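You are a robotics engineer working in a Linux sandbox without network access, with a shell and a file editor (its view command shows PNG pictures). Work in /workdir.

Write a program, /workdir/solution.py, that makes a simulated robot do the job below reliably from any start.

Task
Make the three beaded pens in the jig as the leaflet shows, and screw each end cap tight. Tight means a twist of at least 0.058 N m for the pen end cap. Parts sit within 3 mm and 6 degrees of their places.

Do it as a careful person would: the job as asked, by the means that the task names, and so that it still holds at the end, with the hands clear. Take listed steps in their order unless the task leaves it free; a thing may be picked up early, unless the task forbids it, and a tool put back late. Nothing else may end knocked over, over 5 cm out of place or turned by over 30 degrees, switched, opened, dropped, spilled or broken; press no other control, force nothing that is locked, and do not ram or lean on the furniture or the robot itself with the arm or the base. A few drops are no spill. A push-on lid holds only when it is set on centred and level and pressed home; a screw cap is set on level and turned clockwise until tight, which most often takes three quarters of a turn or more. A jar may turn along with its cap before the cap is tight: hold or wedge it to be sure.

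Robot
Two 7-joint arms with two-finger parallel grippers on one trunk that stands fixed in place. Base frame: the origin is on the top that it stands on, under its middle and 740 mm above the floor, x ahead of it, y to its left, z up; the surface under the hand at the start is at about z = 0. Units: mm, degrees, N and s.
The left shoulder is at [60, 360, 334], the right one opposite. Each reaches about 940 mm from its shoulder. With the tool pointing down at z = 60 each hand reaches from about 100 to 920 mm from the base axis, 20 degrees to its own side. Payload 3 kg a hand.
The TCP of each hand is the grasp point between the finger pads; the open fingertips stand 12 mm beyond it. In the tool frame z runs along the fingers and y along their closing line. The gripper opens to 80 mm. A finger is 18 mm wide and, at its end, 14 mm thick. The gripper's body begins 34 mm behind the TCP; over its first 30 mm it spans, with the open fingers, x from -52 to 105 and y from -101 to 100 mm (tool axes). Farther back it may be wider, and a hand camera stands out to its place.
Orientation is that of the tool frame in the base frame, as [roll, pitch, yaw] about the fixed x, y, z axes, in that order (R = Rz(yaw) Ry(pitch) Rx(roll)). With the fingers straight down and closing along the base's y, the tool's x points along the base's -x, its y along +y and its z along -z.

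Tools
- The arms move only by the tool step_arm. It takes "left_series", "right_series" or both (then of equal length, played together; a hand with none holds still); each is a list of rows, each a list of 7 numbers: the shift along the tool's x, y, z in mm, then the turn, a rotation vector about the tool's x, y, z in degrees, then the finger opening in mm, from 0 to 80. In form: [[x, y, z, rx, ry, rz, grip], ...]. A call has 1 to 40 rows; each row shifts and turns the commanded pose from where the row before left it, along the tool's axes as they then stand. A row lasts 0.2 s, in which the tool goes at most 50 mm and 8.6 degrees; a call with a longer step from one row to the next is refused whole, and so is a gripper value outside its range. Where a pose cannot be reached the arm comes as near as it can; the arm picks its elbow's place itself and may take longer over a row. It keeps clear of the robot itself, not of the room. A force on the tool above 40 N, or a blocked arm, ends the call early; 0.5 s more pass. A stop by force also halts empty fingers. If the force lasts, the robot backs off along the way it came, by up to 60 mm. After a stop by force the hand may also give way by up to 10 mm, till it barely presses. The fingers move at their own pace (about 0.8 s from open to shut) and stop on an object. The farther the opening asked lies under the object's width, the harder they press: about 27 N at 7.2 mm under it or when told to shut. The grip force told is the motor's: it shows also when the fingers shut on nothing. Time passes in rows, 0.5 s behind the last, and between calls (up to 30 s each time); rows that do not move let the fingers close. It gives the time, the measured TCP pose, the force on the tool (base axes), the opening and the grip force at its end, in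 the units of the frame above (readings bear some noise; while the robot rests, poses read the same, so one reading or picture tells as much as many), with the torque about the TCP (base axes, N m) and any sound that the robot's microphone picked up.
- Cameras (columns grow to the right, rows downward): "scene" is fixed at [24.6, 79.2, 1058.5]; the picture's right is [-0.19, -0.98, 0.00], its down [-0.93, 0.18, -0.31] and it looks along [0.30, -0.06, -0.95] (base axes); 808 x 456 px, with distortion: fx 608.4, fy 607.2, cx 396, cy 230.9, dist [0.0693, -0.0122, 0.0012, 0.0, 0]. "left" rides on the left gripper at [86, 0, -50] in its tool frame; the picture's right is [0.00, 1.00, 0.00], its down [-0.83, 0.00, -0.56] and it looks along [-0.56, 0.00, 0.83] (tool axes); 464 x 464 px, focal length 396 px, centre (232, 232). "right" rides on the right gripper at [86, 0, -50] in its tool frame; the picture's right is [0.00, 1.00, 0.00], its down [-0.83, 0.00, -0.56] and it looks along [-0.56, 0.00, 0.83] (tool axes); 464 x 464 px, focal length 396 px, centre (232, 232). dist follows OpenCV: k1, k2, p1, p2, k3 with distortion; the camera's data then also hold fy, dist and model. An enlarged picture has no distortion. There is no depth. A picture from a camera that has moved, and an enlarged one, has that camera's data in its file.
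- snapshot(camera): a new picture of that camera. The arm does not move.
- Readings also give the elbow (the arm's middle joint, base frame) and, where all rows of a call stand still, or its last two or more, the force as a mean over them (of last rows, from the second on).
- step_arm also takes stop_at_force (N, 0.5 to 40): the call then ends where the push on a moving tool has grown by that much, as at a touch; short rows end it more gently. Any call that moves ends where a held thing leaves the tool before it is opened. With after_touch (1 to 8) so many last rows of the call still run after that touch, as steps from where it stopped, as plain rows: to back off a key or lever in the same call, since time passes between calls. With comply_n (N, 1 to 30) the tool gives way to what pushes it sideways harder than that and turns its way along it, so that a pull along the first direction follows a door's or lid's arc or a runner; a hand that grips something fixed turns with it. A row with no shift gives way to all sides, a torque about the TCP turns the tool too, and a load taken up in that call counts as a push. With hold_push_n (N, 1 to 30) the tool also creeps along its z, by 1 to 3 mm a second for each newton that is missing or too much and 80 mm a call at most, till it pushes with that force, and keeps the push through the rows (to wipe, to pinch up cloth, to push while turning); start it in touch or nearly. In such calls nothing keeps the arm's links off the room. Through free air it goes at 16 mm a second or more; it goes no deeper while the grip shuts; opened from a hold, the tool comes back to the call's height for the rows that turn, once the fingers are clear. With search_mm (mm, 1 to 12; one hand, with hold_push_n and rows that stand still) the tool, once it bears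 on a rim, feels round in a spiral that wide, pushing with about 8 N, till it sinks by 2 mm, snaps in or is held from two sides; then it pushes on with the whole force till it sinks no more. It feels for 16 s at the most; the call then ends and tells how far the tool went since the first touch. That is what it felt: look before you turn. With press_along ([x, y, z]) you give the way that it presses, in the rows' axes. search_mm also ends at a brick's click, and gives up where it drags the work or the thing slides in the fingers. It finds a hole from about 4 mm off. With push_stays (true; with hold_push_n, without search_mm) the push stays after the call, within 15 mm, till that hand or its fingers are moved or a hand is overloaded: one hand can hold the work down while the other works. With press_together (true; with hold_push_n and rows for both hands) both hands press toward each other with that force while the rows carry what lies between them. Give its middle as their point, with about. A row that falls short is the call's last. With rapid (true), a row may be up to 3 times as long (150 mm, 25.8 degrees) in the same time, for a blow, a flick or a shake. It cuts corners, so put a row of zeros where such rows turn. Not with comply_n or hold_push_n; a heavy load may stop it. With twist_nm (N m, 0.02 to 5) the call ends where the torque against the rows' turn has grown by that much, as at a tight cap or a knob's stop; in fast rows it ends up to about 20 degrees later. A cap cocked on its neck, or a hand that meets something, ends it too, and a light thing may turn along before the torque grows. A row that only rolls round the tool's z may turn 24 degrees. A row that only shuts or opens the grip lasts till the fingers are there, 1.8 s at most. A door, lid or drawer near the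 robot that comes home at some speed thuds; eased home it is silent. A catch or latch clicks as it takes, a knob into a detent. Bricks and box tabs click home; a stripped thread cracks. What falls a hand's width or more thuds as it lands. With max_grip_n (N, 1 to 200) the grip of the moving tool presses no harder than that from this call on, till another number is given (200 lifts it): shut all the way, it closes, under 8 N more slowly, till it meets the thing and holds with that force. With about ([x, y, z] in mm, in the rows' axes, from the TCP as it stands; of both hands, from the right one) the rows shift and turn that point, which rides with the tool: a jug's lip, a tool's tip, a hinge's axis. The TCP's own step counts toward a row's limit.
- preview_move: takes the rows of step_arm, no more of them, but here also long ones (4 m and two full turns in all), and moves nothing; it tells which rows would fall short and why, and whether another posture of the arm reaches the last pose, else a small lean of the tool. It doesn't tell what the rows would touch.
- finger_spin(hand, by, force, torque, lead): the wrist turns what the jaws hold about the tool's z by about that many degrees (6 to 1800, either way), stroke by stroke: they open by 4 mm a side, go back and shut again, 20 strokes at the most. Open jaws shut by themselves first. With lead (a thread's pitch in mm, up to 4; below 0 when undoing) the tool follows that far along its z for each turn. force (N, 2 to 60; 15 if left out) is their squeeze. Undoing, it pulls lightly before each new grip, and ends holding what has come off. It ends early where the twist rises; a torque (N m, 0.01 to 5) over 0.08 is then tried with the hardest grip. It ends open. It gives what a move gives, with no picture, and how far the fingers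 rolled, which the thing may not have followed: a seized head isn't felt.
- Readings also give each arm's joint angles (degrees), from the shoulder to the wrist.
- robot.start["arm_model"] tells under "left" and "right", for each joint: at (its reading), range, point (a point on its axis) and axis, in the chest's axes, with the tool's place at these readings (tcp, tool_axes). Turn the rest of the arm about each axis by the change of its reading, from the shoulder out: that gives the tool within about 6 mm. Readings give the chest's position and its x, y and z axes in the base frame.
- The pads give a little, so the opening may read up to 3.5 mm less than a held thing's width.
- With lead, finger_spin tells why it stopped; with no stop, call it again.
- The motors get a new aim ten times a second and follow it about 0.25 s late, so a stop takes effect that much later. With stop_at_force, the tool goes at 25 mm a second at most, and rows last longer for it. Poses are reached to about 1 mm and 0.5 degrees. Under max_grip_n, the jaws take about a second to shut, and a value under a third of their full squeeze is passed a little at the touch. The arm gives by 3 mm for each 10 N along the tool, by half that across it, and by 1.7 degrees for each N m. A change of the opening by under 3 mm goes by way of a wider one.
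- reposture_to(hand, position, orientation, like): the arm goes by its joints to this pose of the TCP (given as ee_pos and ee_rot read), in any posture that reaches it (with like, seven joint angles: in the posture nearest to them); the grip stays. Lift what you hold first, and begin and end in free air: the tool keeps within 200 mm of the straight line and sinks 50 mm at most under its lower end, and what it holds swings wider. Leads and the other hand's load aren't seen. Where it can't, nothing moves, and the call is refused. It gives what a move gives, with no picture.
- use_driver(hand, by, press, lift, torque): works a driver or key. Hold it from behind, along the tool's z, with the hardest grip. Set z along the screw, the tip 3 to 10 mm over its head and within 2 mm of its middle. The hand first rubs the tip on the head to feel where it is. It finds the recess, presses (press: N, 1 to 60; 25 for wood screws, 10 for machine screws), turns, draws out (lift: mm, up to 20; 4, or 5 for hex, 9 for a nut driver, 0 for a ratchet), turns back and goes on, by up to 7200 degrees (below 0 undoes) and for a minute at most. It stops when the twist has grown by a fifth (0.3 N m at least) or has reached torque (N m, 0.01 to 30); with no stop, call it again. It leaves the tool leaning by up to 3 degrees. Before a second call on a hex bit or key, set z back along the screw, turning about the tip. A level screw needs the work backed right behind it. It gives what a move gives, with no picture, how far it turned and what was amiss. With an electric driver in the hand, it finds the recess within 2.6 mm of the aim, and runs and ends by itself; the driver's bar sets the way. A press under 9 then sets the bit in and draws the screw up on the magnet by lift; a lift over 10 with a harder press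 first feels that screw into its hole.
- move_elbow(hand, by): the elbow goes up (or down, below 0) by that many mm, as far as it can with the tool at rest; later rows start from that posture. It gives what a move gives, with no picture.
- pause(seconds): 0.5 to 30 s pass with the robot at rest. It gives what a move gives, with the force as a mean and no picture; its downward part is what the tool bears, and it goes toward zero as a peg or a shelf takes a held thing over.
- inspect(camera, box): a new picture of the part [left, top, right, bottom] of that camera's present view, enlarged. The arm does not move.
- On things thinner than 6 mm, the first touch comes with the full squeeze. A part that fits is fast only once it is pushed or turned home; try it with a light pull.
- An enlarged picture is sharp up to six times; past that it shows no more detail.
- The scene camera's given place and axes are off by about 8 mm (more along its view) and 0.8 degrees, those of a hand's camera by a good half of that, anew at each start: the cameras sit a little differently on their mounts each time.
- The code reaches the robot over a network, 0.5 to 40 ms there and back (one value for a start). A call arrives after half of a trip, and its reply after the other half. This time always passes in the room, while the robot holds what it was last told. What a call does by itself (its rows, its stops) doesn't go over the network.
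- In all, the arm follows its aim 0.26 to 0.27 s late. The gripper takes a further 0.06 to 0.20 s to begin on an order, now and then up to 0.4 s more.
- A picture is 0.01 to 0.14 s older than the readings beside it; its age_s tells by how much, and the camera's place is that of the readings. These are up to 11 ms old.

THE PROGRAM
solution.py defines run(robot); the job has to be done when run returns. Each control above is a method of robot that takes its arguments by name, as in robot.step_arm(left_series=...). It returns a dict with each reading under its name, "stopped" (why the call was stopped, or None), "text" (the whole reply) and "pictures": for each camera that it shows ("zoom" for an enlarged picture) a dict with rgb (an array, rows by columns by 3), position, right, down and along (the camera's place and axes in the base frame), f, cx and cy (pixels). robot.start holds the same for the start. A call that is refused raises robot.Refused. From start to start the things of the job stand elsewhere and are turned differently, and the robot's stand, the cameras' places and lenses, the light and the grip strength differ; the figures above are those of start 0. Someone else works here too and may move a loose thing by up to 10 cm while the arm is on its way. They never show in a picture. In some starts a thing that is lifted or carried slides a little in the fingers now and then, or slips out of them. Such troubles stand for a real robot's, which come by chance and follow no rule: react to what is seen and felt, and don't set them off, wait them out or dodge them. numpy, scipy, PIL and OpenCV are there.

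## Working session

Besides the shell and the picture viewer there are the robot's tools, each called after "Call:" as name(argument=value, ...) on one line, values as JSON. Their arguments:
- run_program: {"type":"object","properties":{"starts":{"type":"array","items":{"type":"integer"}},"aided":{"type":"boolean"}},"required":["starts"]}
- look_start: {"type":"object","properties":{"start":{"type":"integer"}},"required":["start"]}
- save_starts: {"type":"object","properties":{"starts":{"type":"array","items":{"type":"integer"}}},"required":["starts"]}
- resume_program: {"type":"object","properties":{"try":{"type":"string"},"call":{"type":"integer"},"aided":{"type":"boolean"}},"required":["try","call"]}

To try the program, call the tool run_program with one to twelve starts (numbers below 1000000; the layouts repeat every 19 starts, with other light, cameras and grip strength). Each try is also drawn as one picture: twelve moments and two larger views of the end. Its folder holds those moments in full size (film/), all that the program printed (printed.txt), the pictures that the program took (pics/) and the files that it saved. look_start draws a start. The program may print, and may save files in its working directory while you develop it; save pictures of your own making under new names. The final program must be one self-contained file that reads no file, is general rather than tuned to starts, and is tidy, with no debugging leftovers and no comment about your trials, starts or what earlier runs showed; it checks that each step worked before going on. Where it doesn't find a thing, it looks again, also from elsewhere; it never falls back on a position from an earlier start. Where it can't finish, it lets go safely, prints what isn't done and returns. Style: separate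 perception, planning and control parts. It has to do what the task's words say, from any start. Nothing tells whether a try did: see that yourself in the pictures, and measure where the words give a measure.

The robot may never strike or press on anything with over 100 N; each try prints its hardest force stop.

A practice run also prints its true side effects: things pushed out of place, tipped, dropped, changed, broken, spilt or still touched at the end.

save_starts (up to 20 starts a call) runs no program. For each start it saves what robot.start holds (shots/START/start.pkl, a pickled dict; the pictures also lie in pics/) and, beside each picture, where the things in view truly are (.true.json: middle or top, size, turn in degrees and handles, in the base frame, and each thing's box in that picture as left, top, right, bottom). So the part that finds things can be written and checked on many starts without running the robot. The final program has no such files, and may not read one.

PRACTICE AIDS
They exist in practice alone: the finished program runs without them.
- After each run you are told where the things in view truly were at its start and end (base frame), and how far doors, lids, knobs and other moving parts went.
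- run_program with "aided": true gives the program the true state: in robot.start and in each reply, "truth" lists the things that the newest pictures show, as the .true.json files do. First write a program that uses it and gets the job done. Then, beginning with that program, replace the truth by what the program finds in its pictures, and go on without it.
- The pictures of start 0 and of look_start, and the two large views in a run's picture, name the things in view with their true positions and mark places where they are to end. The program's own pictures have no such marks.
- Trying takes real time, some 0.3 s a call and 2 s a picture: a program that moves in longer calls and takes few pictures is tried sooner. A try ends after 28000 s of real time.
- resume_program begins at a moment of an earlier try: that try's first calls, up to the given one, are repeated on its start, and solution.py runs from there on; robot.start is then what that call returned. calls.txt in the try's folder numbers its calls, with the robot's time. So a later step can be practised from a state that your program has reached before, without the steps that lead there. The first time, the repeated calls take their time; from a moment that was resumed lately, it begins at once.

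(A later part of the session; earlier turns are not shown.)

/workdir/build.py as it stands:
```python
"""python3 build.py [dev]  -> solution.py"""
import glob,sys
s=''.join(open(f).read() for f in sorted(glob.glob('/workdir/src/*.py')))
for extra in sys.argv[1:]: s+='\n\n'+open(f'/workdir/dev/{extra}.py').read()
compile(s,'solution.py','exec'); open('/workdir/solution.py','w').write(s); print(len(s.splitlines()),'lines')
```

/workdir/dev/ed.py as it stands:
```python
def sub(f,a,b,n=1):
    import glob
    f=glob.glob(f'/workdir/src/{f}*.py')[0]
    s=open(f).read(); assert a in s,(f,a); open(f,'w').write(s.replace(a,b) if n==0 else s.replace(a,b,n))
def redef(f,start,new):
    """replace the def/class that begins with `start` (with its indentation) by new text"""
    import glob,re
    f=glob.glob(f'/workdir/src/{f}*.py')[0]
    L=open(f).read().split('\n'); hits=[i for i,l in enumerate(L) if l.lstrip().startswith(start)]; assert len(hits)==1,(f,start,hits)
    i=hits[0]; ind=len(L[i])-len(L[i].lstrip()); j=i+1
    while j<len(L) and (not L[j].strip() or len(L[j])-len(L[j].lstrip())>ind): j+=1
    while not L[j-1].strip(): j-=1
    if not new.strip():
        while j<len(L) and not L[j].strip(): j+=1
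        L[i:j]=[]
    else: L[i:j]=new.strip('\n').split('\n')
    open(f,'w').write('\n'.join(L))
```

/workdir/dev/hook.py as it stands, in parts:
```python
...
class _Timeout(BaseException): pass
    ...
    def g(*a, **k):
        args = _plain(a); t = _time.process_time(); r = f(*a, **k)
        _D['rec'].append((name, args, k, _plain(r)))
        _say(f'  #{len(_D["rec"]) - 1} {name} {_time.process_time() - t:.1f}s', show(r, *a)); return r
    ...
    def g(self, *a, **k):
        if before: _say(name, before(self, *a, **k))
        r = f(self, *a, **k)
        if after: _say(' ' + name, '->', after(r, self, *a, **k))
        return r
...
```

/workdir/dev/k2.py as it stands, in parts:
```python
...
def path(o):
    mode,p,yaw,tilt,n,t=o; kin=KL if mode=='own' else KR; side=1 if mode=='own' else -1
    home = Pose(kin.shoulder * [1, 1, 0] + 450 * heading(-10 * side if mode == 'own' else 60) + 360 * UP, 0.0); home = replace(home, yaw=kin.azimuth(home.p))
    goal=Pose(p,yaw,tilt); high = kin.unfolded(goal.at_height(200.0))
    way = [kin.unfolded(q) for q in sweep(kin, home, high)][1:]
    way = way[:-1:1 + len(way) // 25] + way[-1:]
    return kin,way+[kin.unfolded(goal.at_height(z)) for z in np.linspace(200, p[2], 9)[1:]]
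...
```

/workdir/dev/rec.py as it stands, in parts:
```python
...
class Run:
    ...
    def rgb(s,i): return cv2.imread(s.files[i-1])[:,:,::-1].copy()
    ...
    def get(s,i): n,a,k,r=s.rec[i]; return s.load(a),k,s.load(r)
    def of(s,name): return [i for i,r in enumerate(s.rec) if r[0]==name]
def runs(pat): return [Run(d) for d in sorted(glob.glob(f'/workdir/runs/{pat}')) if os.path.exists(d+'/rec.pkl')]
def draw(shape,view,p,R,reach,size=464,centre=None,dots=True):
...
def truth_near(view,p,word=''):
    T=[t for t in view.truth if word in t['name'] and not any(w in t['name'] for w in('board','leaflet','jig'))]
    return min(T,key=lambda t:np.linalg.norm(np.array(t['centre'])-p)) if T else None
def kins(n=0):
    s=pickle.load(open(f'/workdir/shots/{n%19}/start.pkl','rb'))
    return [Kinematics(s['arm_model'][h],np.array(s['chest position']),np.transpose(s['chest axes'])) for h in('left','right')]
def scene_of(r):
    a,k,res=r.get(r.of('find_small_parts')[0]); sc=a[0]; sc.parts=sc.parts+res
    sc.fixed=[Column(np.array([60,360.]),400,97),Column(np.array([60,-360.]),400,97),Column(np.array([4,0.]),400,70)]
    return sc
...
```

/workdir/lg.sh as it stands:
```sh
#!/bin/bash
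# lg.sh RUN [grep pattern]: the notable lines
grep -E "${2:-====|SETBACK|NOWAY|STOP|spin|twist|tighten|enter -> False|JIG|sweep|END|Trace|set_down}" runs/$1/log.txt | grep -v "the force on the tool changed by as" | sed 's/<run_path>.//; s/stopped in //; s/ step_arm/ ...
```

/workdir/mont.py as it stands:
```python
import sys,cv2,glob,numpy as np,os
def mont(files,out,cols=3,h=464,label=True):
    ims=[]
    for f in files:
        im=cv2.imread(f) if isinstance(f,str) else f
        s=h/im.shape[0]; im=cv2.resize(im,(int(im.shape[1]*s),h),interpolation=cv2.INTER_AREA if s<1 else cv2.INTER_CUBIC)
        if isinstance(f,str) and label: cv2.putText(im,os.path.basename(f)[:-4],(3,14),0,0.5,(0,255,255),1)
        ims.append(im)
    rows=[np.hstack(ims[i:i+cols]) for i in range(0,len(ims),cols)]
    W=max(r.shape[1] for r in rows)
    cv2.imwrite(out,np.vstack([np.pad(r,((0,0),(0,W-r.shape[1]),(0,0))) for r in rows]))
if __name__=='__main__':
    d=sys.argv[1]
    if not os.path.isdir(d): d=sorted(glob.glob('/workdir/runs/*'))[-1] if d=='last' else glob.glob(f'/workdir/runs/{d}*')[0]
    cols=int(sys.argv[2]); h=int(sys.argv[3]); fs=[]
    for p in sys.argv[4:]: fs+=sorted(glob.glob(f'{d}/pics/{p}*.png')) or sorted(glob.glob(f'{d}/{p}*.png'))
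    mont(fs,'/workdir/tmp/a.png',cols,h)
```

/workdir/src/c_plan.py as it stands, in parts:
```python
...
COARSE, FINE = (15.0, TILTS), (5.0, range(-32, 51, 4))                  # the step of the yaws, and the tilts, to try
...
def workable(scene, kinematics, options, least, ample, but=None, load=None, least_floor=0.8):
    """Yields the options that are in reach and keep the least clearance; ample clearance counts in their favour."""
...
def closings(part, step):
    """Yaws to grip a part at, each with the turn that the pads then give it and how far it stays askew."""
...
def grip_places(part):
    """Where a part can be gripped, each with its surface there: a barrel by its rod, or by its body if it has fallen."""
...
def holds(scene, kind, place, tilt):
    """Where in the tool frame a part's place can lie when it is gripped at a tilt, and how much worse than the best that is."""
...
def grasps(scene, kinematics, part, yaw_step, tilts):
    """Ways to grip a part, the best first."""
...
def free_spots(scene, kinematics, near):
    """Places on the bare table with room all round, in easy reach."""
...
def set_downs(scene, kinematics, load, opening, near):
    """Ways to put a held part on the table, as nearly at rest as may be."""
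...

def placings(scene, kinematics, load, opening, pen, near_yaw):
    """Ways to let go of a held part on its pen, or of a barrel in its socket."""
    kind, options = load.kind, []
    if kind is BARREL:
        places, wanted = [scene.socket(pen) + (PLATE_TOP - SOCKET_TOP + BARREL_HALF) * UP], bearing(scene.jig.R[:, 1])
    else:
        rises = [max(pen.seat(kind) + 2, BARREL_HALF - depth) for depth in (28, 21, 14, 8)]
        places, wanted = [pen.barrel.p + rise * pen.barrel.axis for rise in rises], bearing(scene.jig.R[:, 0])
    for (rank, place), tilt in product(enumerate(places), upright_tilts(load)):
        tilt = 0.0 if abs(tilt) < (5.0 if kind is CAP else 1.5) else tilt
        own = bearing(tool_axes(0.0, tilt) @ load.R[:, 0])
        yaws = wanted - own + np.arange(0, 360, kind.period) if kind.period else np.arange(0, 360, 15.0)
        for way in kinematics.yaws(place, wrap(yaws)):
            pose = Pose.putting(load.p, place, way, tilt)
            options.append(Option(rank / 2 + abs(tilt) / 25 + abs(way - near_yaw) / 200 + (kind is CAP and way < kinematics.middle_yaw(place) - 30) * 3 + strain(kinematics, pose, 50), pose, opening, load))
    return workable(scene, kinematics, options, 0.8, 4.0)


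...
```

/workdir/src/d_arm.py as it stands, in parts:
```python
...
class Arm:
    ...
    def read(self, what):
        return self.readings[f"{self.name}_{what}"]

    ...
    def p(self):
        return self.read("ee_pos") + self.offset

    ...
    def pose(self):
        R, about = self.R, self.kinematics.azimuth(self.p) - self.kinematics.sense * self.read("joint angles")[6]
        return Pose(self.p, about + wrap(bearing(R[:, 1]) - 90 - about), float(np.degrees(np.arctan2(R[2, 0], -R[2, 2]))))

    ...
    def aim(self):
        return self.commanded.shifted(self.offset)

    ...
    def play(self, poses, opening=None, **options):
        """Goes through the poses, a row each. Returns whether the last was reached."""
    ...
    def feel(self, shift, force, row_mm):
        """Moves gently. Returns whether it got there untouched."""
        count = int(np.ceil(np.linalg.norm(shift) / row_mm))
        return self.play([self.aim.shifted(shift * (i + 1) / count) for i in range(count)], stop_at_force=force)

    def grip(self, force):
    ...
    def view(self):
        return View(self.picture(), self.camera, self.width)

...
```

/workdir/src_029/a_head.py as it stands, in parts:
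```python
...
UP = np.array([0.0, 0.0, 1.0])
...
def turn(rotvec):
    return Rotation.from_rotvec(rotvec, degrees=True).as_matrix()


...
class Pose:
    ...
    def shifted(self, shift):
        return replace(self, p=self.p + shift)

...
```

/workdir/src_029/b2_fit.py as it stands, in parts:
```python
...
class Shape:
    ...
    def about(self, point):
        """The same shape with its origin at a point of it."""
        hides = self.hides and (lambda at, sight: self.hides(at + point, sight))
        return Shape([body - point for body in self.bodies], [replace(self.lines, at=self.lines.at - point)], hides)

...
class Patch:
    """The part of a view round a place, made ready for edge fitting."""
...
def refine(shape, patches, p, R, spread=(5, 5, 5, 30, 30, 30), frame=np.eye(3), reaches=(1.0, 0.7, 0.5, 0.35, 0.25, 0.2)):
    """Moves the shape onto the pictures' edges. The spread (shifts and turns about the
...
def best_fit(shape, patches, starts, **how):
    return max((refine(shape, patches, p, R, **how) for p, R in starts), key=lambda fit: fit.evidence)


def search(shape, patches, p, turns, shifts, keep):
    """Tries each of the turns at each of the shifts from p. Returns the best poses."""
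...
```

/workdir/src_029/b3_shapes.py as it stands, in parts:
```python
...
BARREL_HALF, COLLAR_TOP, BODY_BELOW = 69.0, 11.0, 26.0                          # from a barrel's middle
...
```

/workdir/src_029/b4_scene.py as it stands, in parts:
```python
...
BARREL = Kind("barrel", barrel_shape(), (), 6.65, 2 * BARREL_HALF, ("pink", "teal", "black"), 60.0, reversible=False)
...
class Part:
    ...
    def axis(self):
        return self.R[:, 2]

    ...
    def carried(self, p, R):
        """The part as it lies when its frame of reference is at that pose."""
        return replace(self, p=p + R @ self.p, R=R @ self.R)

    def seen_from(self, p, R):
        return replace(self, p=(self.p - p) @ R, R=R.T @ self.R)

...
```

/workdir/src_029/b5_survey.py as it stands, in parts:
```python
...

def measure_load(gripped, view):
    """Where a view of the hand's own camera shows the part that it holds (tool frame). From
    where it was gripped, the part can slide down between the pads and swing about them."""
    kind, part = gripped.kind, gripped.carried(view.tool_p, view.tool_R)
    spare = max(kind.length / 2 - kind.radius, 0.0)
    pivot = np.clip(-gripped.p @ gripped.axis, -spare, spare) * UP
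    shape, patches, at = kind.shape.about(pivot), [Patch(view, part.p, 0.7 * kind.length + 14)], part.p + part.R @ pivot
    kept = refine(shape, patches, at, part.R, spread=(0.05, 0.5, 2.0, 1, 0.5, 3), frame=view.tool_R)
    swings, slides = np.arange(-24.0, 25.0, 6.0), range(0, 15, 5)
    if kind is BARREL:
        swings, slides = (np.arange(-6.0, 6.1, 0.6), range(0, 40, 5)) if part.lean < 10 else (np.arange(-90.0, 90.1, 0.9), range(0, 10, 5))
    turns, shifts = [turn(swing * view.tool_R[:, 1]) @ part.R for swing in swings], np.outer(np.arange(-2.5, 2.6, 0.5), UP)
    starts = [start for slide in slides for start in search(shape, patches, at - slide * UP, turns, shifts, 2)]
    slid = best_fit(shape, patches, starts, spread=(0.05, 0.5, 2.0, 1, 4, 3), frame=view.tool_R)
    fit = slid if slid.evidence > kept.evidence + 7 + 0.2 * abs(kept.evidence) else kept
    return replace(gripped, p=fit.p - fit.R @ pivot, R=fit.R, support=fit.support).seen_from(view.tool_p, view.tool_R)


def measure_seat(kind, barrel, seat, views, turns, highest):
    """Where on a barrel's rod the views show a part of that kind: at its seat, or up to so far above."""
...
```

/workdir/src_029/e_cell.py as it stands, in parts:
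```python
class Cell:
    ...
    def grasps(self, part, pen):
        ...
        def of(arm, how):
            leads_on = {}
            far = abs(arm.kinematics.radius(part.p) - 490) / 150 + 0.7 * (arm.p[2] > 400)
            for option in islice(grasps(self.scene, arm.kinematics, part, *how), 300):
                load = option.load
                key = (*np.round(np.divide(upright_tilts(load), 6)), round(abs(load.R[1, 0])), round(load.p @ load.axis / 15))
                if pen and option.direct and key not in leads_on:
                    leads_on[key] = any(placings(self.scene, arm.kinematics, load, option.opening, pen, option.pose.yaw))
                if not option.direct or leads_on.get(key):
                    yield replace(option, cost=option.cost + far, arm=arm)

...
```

```bash
cd /workdir && awk '$1>=495 && $1<=530' runs/029_start76/log.txt | cut -c1-230; sed -n '365,373p;516,524p' runs/029_start76/calls.txt | cut -c1-250
```

```text
 498   903   #106 measure_load 0.7s sup 0.54 at [0.4 0.1 2.6] axis [98  0 22] moved [ 0.   0.1 -1.2] <black barrel err [ 0.2 -1.8 -2.2] yaw -7 tilt 90>
 498   903  pick -> width 11.5 of 12.3 F 21.6
 502   914  set_down -> [207.6 -61.9  59.2] yaw -150 tilt 12
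 508   928   #107 find_fallen 4.1s 3v black barrel [210.2 -60.5   5. ] lean 91.1 yaw -63.1 sup 0.60<black barrel err [ 0.2  0.5 -1. ] yaw 30 tilt 90>
 509   942  approach -> left [205.9 -62.9  13.7] yaw -150 tilt 0 cost 7.1 direct True at [5.  0.  8.7] q [ 15  28  48 143 -51  26 -43]
 515   946   #108 measure_again 0.1s sup 0.52 moved [-0.5 -0.4 -0.1] tip [-0.7 -0.1  0.6] <black barrel err [-0.3  0.2 -1.1] yaw 30 tilt 90>
 521   954   STOP left step_arm stopped in row 12 (left hand): the force on the tool passed its limit at 40 N (the readings are from after the stop); the commanded pose is now the me {} [204.8 -65.   13.4] F [-0.9, 0.1, 0.3] q [ 2
 527   961   #109 measure_load 0.9s sup 0.50 at [ 6.4 -0.1  7.6] axis [100   1   1] moved [-0.  -0.1 -0.8] <black barrel err [ 0.4  0.4 -0.6] yaw 110 tilt 90>
 527   961  pick -> width 11.5 of 12.5 F 22.4
365 515.4 s step_arm
366 516.3 s step_arm
367 517.3 s step_arm
368 518.2 s step_arm
369 518.3 s inspect
370 519.3 s step_arm
371 522.3 s step_arm
372 523.8 s step_arm
373 525.0 s step_arm
516 767.6 s step_arm
517 768.6 s step_arm
518 770.5 s step_arm
519 770.7 s preview_move
520 775.1 s step_arm
521 775.1 s inspect
522 775.3 s preview_move
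523 778.3 s step_arm
524 778.3 s inspect
```

```bash
cd /workdir && ls runs/029_start76 | head; cat runs/029_start76/printed.txt | head -20 | cut -c1-250; python3 - <<'E'
exec(open('/workdir/dev/rec.py').read())
r=Run('029_start76')
ims=[]
for i in (85,86,108,109):
    a,k,res=r.get(i); v=a[1]; ims.append(cv2.resize(v.rgb[:,:,::-1],(464,464))); print(i,v.file,v.tool_p)
cv2.imwrite('/workdir/tmp/a.png',np.hstack(ims))
E
```

```text
calls.txt
film
film.png
log.txt
pics
printed.txt
rec.pkl
solution.py
teal barrel: as it is held, it cannot be put on
                                                                                                                                                                                                                                                          
85 /workdir/runs/029_start76/pics/491_zoom.png [447.72 -28.9   58.22]
86 /workdir/runs/029_start76/pics/498_zoom.png [447.32 -26.39  57.72]
108 /workdir/runs/029_start76/pics/676_zoom.png [205.77 -63.4   58.83]
109 /workdir/runs/029_start76/pics/688_zoom.png [204.98 -64.79  58.02]
```

View /workdir/tmp/a.png

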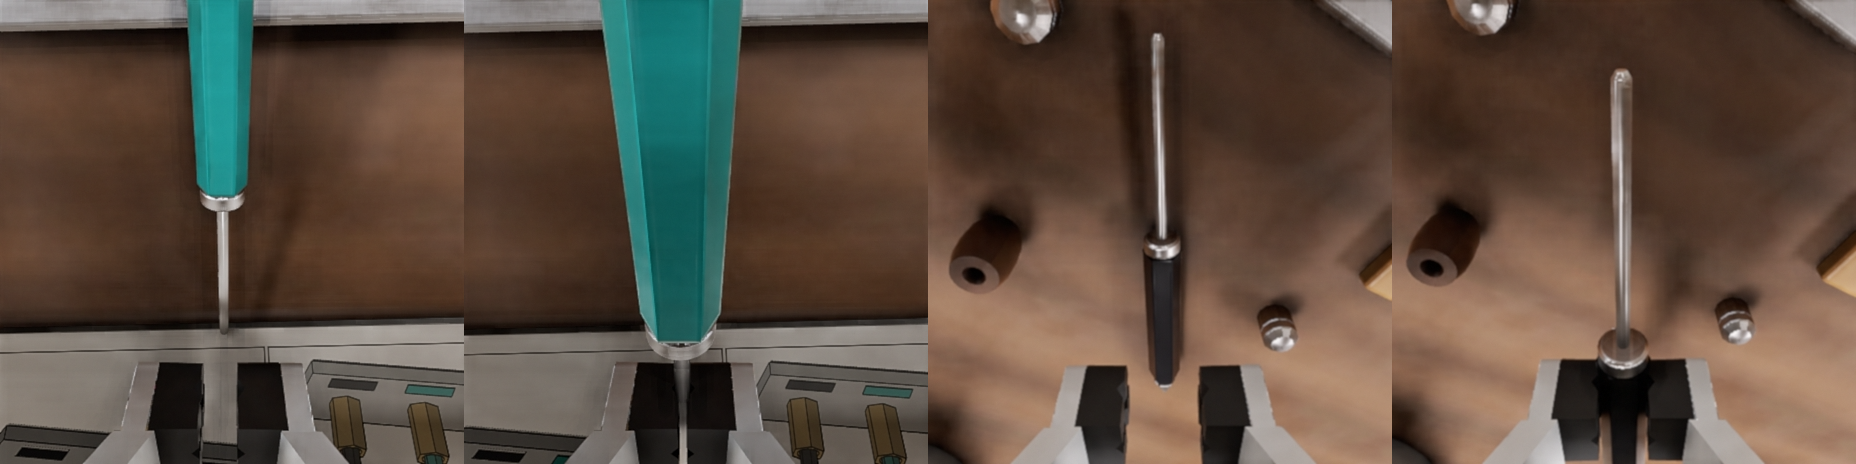

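```bash
cd /workdir && grep -H "passed its limit" runs/02[3-9]*/log.txt | sed 's/stopped in//; s/the force on the tool passed.*{}//' | cut -c1-200; awk '$1>=230 && $1<=262' runs/029_start84/log.txt | cut -c1-200 | head -5; ./lg.sh 029_start84 "====|SETBACK|XP|approach|pick|STOP" 190 | head -40
```

```text
runs/026_start61/log.txt:1058  1855   STOP right step_arm  row 1 (right hand):  [ 276.6 -113.8   20.3] F [-0.2, -0.6, 0.8] q [  45   17   -2  165  -20   -1 -102]
runs/029_start76/log.txt: 370   660   STOP right step_arm  row 1 (right hand):  [446.8 -27.   13.2] F [0.1, 1.2, 0.8] q [-82 -51 128 126  70  40  -3]
runs/029_start76/log.txt: 521   954   STOP left step_arm  row 12 (left hand):  [204.8 -65.   13.4] F [-0.9, 0.1, 0.3] q [ 23  35  38 139 -61  23 -36]
 230   383   STOP right step_arm stopped in row 11 (right hand): the force on the tool changed by as much as was asked; the commanded pose now lies on the row's line, as far along as  {} [287.7 -92.8 
 230   383  enter -> True [0.6 0.6 0.4] F [-0.3, 0.4, 1.4]
 236   393   #60 measure_barrel 0.7s 2v barrel [281.2 -97.3  80.8] lean 0.1 yaw -170.2 sup 0.67 tip [281.3 -97.2 149.8] 
 236   393 XP RESULT pink True
 240   401   #61 measure_barrel 0.7s 2v barrel [ 380.2 -335.7   77. ] lean 0.0 yaw -0.8 sup 0.71 tip [ 380.2 -335.6  146. ] 
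 125   181 make_room ====
 131   209  approach -> right [246.7  67.9  13.8] yaw 98 tilt 0 cost 9.3 direct False at [0. 0. 3.] q [ 26  29  33 139 -44  22   0]
 139   217  pick -> width 9.8 of 9.6 F 20.3
 148   242  approach -> right [ 380.1 -275.6  120.8] yaw 75 tilt 0 cost 1.2 direct True at [ 0.  0. 44.] q [ -1 -20  19 168  12  32 -68]
 166   261  pick -> width 2.6 of 3.0 F 21.5
 168   266   STOP right  {'heard': 'thud, thud'} [ 349.4 -220.7  227.1] F [-0.1, 0.1, 0.5] q [ -1 -27  35 157   1  60 -47]
 169   268 XP DROP [ 348.6 -220.9   68.6]
 169   268 fit ======== pink barrel -> pink  real 428 cpu 49
 197   335  approach -> right [ 408.2 -106.2   13.7] yaw 34 tilt 0 cost 5.6 direct True at [41. -0.  8.] q [  0  19  30 148 -33  18  26]
 215   355  pick -> width 1.6 of 3.0 F 21.6
 236   393 XP RESULT pink True
 241   405  approach -> right [ 380.2 -335.7  121. ] yaw 44 tilt 0 cost 1.7 direct True at [ 0. -0. 44.] q [-21 -22  31 169  22  33 -56]
 259   425  pick -> width 2.6 of 3.0 F 21.5
 261   432   STOP right  {'heard': 'thud, thud'} [286.5 -41.3 244.1] F [0.2, -0.6, 0.8] q [-18 -24  68 139  24  73 -11]
 262   435 XP DROP [285.8 -40.7  54.5]
 262   435 fit ======== teal barrel -> teal  real 616 cpu 77
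 290   498  approach -> left [366.3   7.9  13.7] yaw -120 tilt 0 cost 6.9 direct True at [-41.  -0.   8.] q [ -5  31  47 139 -51  29 -36]
 307   518 recover SETBACK Setback: it sticks to its board
 318   564  approach -> left [368.9  10.8  15.3] yaw -108 tilt -12 cost 7.0 direct True at [-38.4   0.   17.7] q [ -9  30  46 144 -41  14 -36]
 331   579  pick -> width 1.9 of 3.0 F 22.4
 387   658   STOP left row 6 (left hand): the held thing left the tool; the commanded pose is now the measured one {} [282.3 -40.6 140.6] F [-0.7, -0.6, 0.9] q [-94 -61 129  90  52 134  -3]
 387   658 recover SETBACK Dropped: it slipped out of the fingers
 416   724 recover SETBACK Setback: no way to grip it was found
 424   796 recover SETBACK Setback: no way to grip it was found
 433   880 recover SETBACK Setback: no way to grip it was found
 441   954 recover SETBACK Setback: no way to grip it was found
 450  1039 recover SETBACK Setback: no way to grip it was found
 458  1112 recover SETBACK Setback: no way to grip it was found
 467  1199 recover SETBACK Setback: no way to grip it was found
 475  1272 recover SETBACK Setback: no way to grip it was found
 484  1359 recover SETBACK Setback: no way to grip it was found
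 492  1431 recover SETBACK Setback: no way to grip it was found
 494  1466 XP RESULT teal False
 500  1490  approach -> left [ 380.1 -215.8  120.9] yaw -124 tilt 0 cost 1.3 direct True at [-0.  0. 44.] q [ 18  43  51 100 -39  57 -40]
 518  1509  pick -> width 2.3 of 3.0 F 21.4
 520  1514   STOP left  {'heard': 'thud'} [ 345.6 -140.9  237.2] F [0.3, -0.5, 0.1] q [ -1  25  66 118 -28  55 -44]
 521  1516 XP DROP [ 346.2 -140.8   86. ]
 521  1516 fit ======== black barrel -> black  real 2268 cpu 1005
 547  1577 recover SETBACK Setback: the robot refused: 87.99613122746186 is not a number from 0 to 80
```

```bash
cd /workdir && awk '$1>=288 && $1<=424' runs/029_start84/log.txt | grep -v "changed by as much" | cut -c1-210; awk '$1>=1052 && $1<=1062' runs/026_start61/log.txt | cut -c1-200
```

```text
 289   486   #68 find_fallen 6.4s 3v teal barrel [356.  -31.6   5.6] lean 90.1 yaw -14.7 sup 0.65<teal barrel err [-0.  -0.6 -0.4] yaw 165 tilt 90>
 290   498  approach -> left [366.3   7.9  13.7] yaw -120 tilt 0 cost 6.9 direct True at [-41.  -0.   8.] q [ -5  31  47 139 -51  29 -36]
 296   503   #69 measure_again 0.0s sup 0.60 moved [0.2 0.4 0. ] tip [ 0.   0.4 -0.1] <teal barrel err [ 0.1 -0.3 -0.3] yaw 165 tilt 90>
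 305   515   burden 0.86
 307   518 recover SETBACK <run_path>.Setback: it sticks to its board
 317   552   #70 find_fallen 6.4s 3v teal barrel [356.5 -29.5   5. ] lean 91.3 yaw -18.9 sup 0.60<teal barrel err [ 0.5 -1.5 -1. ] yaw 162 tilt 90>
 318   564  approach -> left [368.9  10.8  15.3] yaw -108 tilt -12 cost 7.0 direct True at [-38.4   0.   17.7] q [ -9  30  46 144 -41  14 -36]
 324   569   #71 measure_again 0.1s sup 0.63 moved [-0.  -0.4  0. ] tip [ 0.2 -0.5 -0.5] <teal barrel err [ 0.3 -0.8 -0. ] yaw 162 tilt 90>
 331   579   #72 measure_load 0.7s sup 0.76 at [-38.6   0.1  19. ] axis [ 98   0 -21] moved [0.  0.1 0.4] <teal barrel err [-0.3 -1.   0.1] yaw 162 tilt 90>
 331   579  pick -> width 1.9 of 3.0 F 22.4
 335   587   #73 measure_socket 0.1s 2v  [273.1 -37.8  48.3] lean 0.0 yaw -172.4 sup 0.76 moved [ 0.1 -0.1  0.3]
 336   587   #74 measure_load 0.6s sup 0.62 at [-38.6  -0.   18.8] axis [ 98   0 -21] moved [ 0.  -0.   0.2] <teal barrel err [-0.1 -0.7  0.1] yaw 50 tilt 78>
 339   597   #75 measure_load 0.5s sup 0.41 at [-38.6  -1.8  18.7] axis [ 98   3 -21] moved [ 0.  -1.8  0.1] <teal barrel err [-0.7 -2.4  0.5] yaw -155 tilt 0>
 341   599   #76 measure_load 0.6s sup 0.45 at [-38.5  -1.3  18.9] axis [ 98   2 -22] moved [ 0.1 -1.3  0.2] <teal barrel err [ 0.1 -2.   0. ] yaw -154 tilt 0>
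 341   599 enter goal [283.1 -39.6 122.7] yaw -20 tilt 78 mouth [273.1 -37.8  48.3]
 387   658   STOP left step_arm stopped in row 6 (left hand): the held thing left the tool; the commanded pose is now the measured one {} [282.3 -40.6 140.6] F [-0.7, -0.6, 0.9] q [-94 -61 129  90  52 134  -3]
 387   658 recover SETBACK <run_path>.Dropped: it slipped out of the fingers
 390   664 look_round SEARCH [282.3 -40.6 140.6]
 408   672   #77 measure_barrel 0.5s 3v barrel [272.7 -36.4  79.6] lean 1.1 yaw -162.8 sup 0.13 tip [272.6 -35.1 148.6] <teal barrel err [ 10.7 -10.4 -16.4] yaw -142 tilt 17>
 408   672   #78 measure_barrel 0.5s 3v barrel [263.9  21.4  79.8] lean 0.2 yaw -163.7 sup 0.16 tip [264.   21.2 148.8] <teal barrel err [  1.9  47.4 -16.2] yaw -142 tilt 17>
 408   672   #79 find_fallen 5.4s 3v teal barrel [261.9 -26.9  94. ] lean 17.6 yaw 5.6 sup 0.51<teal barrel err [-0.1 -0.9 -2. ] yaw -142 tilt 17>
 416   724   #80 find_fallen 1.4s 3v teal barrel [262.6 -26.5  98.1] lean 16.0 yaw 10.4 sup 0.44<teal barrel err [ 0.6 -0.5  2.1] yaw -142 tilt 17>
 416   724 recover SETBACK <run_path>.Setback: no way to grip it was found
 424   796   #81 find_fallen 1.5s 3v teal barrel [262.1 -26.4  97.7] lean 16.1 yaw 10.3 sup 0.44<teal barrel err [ 0.1 -0.4  1.7] yaw -142 tilt 17>
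 424   796 recover SETBACK <run_path>.Setback: no way to grip it was found
1057  1854   STOP right step_arm stopped in row 7 (right hand): the force on the tool changed by as much as was asked; the commanded pose now lies on the row's line, as far along as t {} [ 276.6 -113.
1058  1855   STOP right step_arm stopped in row 1 (right hand): the force on the tool passed its limit at 40 N (the readings are from after the stop); the commanded pose is now the me {} [ 276.6 -113.
```

```bash
cd /workdir && cat > tmp/t1.py <<'E'
exec(open('/workdir/dev/rec.py').read())
r=Run('029_start84'); sc=scene_of(r)
part=r.get(80)[2][0]; print(part.p,part.axis,part.sunk)
sc.parts=[q for q in sc.parts if q.kind is not BARREL]+[part]
pen=[p for p in sc.pens if p.colour=='pink'][0]; pen.barrel=r.get(60)[2]; pen.stack=[BARREL]
for k in kins(84):
    t=time.time(); g=list(islice(grasps(sc,k,part,*COARSE),5)); print(len(g),time.time()-t,[(o.pose,o.cost,o.direct) for o in g[:2]])
print([ (p, holds(sc,BARREL,p,0)) for p,_ in grip_places(part)][:2])
print(len(closings(part,15.)))
E
python3 tmp/t1.py
```

```text
[262.64 -26.54  98.14] [-0.19  0.2   0.96] 0.0
5 3.3406052589416504 [(Pose(p=array([254.94, -18.27, 140.56]), yaw=np.float64(-47.04768348107797), tilt=0), np.float64(0.8370267239678375), True), (Pose(p=array([254.94, -18.27, 140.56]), yaw=np.float64(-45.0), tilt=0), np.float64(0.9279664093705344), True)]
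5 3.25712513923645 [(Pose(p=array([254.94, -18.27, 140.56]), yaw=np.float64(132.95231651892203), tilt=0), np.float64(0.7915643492466478), True), (Pose(p=array([254.94, -18.27, 140.56]), yaw=np.float64(135.0), tilt=0), np.float64(0.8764381519992418), True)]
[(array([254.94, -18.27, 137.56]), [(array([0., 0., 3.]), 0.15), (array([3., 0., 3.]), 1.3499999999999999), (array([-3.,  0.,  3.]), 1.3499999999999999)]), (array([251.75, -14.84, 153.9 ]), [(array([0., 0., 3.]), 0.15), (array([3., 0., 3.]), 1.3499999999999999), (array([-3.,  0.,  3.]), 1.3499999999999999)])]
26
```

```bash
cd /workdir && cat > tmp/t1.py <<'E'
exec(open('/workdir/dev/rec.py').read())
r=Run('029_start76'); sc=scene_of(r)
a,k,load=r.get(78); print(load.p,load.axis); v=a[1]
sc.parts=[q for q in sc.parts if q.kind is not BARREL]
k=kins(76)[1]
print(free_spots(sc,k,np.array([406,-4,226.])))
g=list(islice(set_downs(sc,k,load,8,np.array([406,-4,226.])),5)); print([(o.pose,o.cost) for o in g[:2]])
w=load.carried(v.tool_p,v.tool_R); w0=a[0].carried(v.tool_p,v.tool_R)
a2,k2,l2=r.get(76); v2=a2[1]
cv2.imwrite('/workdir/tmp/a.png',np.hstack([cv2.resize(v2.rgb[:,:,::-1],(464,464)),cv2.resize(v.rgb[:,:,::-1],(464,464)),draw(BARREL.shape,v,w.p,w.R,40,centre=v.tool_p)]))
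E
python3 tmp/t1.py; awk '$1>=318 && $1<=331' runs/029_start76/log.txt | cut -c1-200
```

```text
[ -5.21   1.06 -14.9 ] [ 0.24 -0.04  0.97]
[(array([200.,  60.,   0.]), np.float64(0.7792504411291661)), (array([215.,  75.,   0.]), np.float64(1.8222484006545403)), (array([230., -45.,   0.]), np.float64(3.726511369705114)), (array([245.,  90.,   0.]), np.float64(3.9518974642511275)), (array([215.,  90.,   0.]), np.float64(4.299682956917229)), (array([200., -60.,   0.]), np.float64(4.844779561646797)), (array([260., -45.,   0.]), np.float64(5.191001461155862)), (array([230., -15.,   0.]), np.float64(5.343890511569211))]
[]
 320   555   #74 find_fallen 2.8s 3v teal barrel [187.3  44.8   5.6] lean 90.3 yaw 17.0 sup 0.67<teal barrel err [ 0.3 -0.2 -0.4] yaw 107 tilt 90>
 322   570  approach -> right [194.3  21.9  13.7] yaw 107 tilt 0 cost 6.2 direct True at [-24.   -0.    8.1] q [-32 -38 116 148  71  36 -84]
 324   571   #75 measure_again 0.0s sup 0.58 moved [-0.2  0.3  0. ] tip [-0.2  0.3 -0.3] <teal barrel err [ 0.1  0.1 -0.4] yaw 107 tilt 90>
 331   581   #76 measure_load 0.7s sup 0.74 at [-24.9   0.1   6.9] axis [100   0   1] moved [-0.   0.1 -0.6] <teal barrel err [-0.5  0.2  0.5] yaw 13 tilt 90>
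 331   581  pick -> width 1.9 of 3.0 F 23.0
```

View /workdir/tmp/a.png

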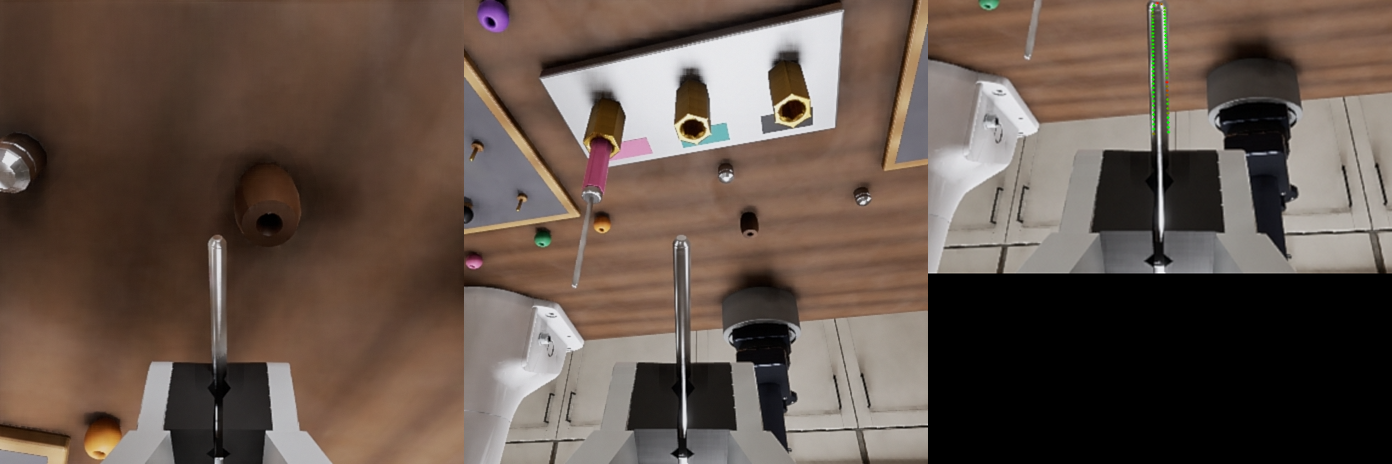

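```bash
cd /workdir && python3 - <<'E'
import sys; sys.path.insert(0,'/workdir/dev')
from ed import *
sub('c',"def placings(scene, kinematics, load, opening, pen, near_yaw):","def placings(scene, kinematics, load, opening, pen, near_yaw, but=None):")
sub('c',"    return workable(scene, kinematics, options, 0.8, 4.0)\n","    return workable(scene, kinematics, options, 0.8, 4.0, but)\n")
sub('e',"any(placings(self.scene, arm.kinematics, load, option.opening, pen, option.pose.yaw))","any(placings(self.scene, arm.kinematics, load, option.opening, pen, option.pose.yaw, part))")
redef('b5','def measure_load','''def measure_load(gripped, view):
    """Where a view of the hand's own camera shows the part that it holds (tool frame). From
    where it was gripped, the part can slide down between the pads and swing down about them."""
    kind, part = gripped.kind, gripped.carried(view.tool_p, view.tool_R)
    spare = max(kind.length / 2 - kind.radius, 0.0)
    pivot = np.clip(-gripped.p @ gripped.axis, -spare, spare) * UP
    shape, patches, at = kind.shape.about(pivot), [Patch(view, part.p, 0.7 * kind.length + 14)], part.p + part.R @ pivot
    about_x, about_z = (3, 0.4) if kind is BARREL and abs(gripped.axis[0]) > 0.7 else (1, 3)
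    kept = refine(shape, patches, at, part.R, spread=(0.05, 0.5, 2.0, about_x, 0.5, about_z), frame=view.tool_R)
    swings, slides = np.arange(-24.0, 25.0, 6.0), range(0, 15, 5)
    if kind is BARREL:
        swings, slides = (np.arange(-6.0, 6.1, 0.6), range(0, 40, 5)) if part.lean < 10 else (np.arange(-90.0, 90.1, 0.9), range(0, 10, 5))
        swings = [swing for swing in swings if (turn([0, swing, 0]) - np.eye(3))[2] @ gripped.axis * (BODY_BELOW + pivot[2]) < 2.0]
    turns, shifts = [turn(swing * view.tool_R[:, 1]) @ part.R for swing in swings], np.outer(np.arange(-2.5, 2.6, 0.5), UP)
    starts = [start for slide in slides for start in search(shape, patches, at - slide * UP, turns, shifts, 2)]
    slid = best_fit(shape, patches, starts, spread=(0.05, 0.5, 2.0, about_x, 4, about_z), frame=view.tool_R)
    fit = slid if slid.evidence > kept.evidence + 7 + 0.2 * abs(kept.evidence) else kept
    return replace(gripped, p=fit.p - fit.R @ pivot, R=fit.R, support=fit.support).seen_from(view.tool_p, view.tool_R)
''')
sub('d','''        """Moves gently. Returns whether it got there untouched."""
        count = int(np.ceil(np.linalg.norm(shift) / row_mm))
        return self.play([self.aim.shifted(shift * (i + 1) / count) for i in range(count)], stop_at_force=force)
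''','''        """Moves gently, the last bit most of all. Returns whether it got there untouched."""
        length = np.linalg.norm(shift)
        left = np.append(np.arange(3.0, length, row_mm)[::-1], [2.0, 1.0, 0.0])
        return self.play([self.aim.shifted(shift * (1 - rest / max(length, 1e-6))) for rest in left[left <= length]], stop_at_force=force)
''')
E
cat > tmp/t1.py <<'E'
exec(open('/workdir/dev/rec.py').read())
for r in runs('029_*'):
    for i in r.of('measure_load'):
        a,k,old=r.get(i)
        if a[0].kind is BARREL and abs(a[0].axis[0])>0.5:
            new=measure_load(*a); w=new.carried(a[1].tool_p,a[1].tool_R); w0=old.carried(a[1].tool_p,a[1].tool_R); t=truth_near(a[1],w.p,'pen barrel')
            if t and (np.linalg.norm(new.p-old.p)>0.5 or np.linalg.norm(w.p-t['centre'])>2): print(r.dir[-7:],i,'old',w0.p-t['centre'],'new',w.p-t['centre'],round(new.support,2),a[0].p)
E
python3 tmp/t1.py
```

```text
start75 87 old [ 0.02 -0.69 -4.06] new [ 0.01 -0.61 -0.55] 0.6 [39.56 -0.    7.63]
start75 90 old [ 0.1  -0.96 -2.58] new [ 0.1  -0.96 -2.59] 0.7 [41.72 -0.    9.48]
start75 95 old [ 0.15 -0.33 -3.77] new [ 0.15 -0.33 -3.77] 0.7 [41.02  0.    8.12]
start76 78 old [25.49 -6.61 14.5 ] new [0.57 0.41 0.69] 0.58 [-24.93   0.     7.46]
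start76 89 old [35.96 20.44 45.18] new [1.08 0.37 1.83] 0.32 [-41.64  -0.     7.22]
start76 92 old [-1.45 -0.68  1.91] new [-0.98  0.05  1.9 ] 0.39 [-41.64  -0.     7.22]
start76 106 old [ 0.19 -1.82 -2.17] new [ 0.11 -1.79 -2.18] 0.56 [ 0.37 -0.    3.72]
start77 59 old [-0.8  -0.07 -1.55] new [-0.75 -0.06  0.21] 0.56 [5.45 0.   8.41]
start77 62 old [ 20.8  -37.13  39.61] new [-0.03  0.52 -0.84] 0.41 [-41.67  -0.     7.64]
start77 64 old [ 0.54  0.72 -0.7 ] new [ 0.53  0.28 -0.94] 0.67 [-41.67  -0.     7.64]
start77 65 old [-0.88 -1.09  0.33] new [-0.13  0.46 -0.19] 0.43 [-41.67  -0.     7.64]
start77 67 old [-1.   -1.54  0.47] new [-0.15 -0.14 -0.06] 0.41 [-41.67  -0.     7.64]
start78 82 old [-0.32  1.   -4.54] new [-0.31  1.   -4.55] 0.77 [21.75  0.   11.72]
start78 84 old [-0.57  0.31 -4.59] new [-0.58  0.29 -4.59] 0.73 [21.75  0.   11.72]
start80 70 old [ 1.44 -0.31 -0.15] new [ 0.97 -0.   -0.15] 0.65 [-40.29  -0.     2.87]
start80 73 old [ 2.58  0.88 -0.43] new [ 1.87  0.99 -0.43] 0.73 [-40.29  -0.     2.87]
start84 75 old [-0.7  -2.44  0.54] new [-0.27 -0.88  0.48] 0.5 [-38.61   0.    18.68]
start84 76 old [ 0.1  -1.99  0.03] new [ 1.11 -0.86  0.09] 0.56 [-38.61   0.    18.68]
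```

```bash
cd /workdir && python3 build.py hook
```

```text
2562 lines
```

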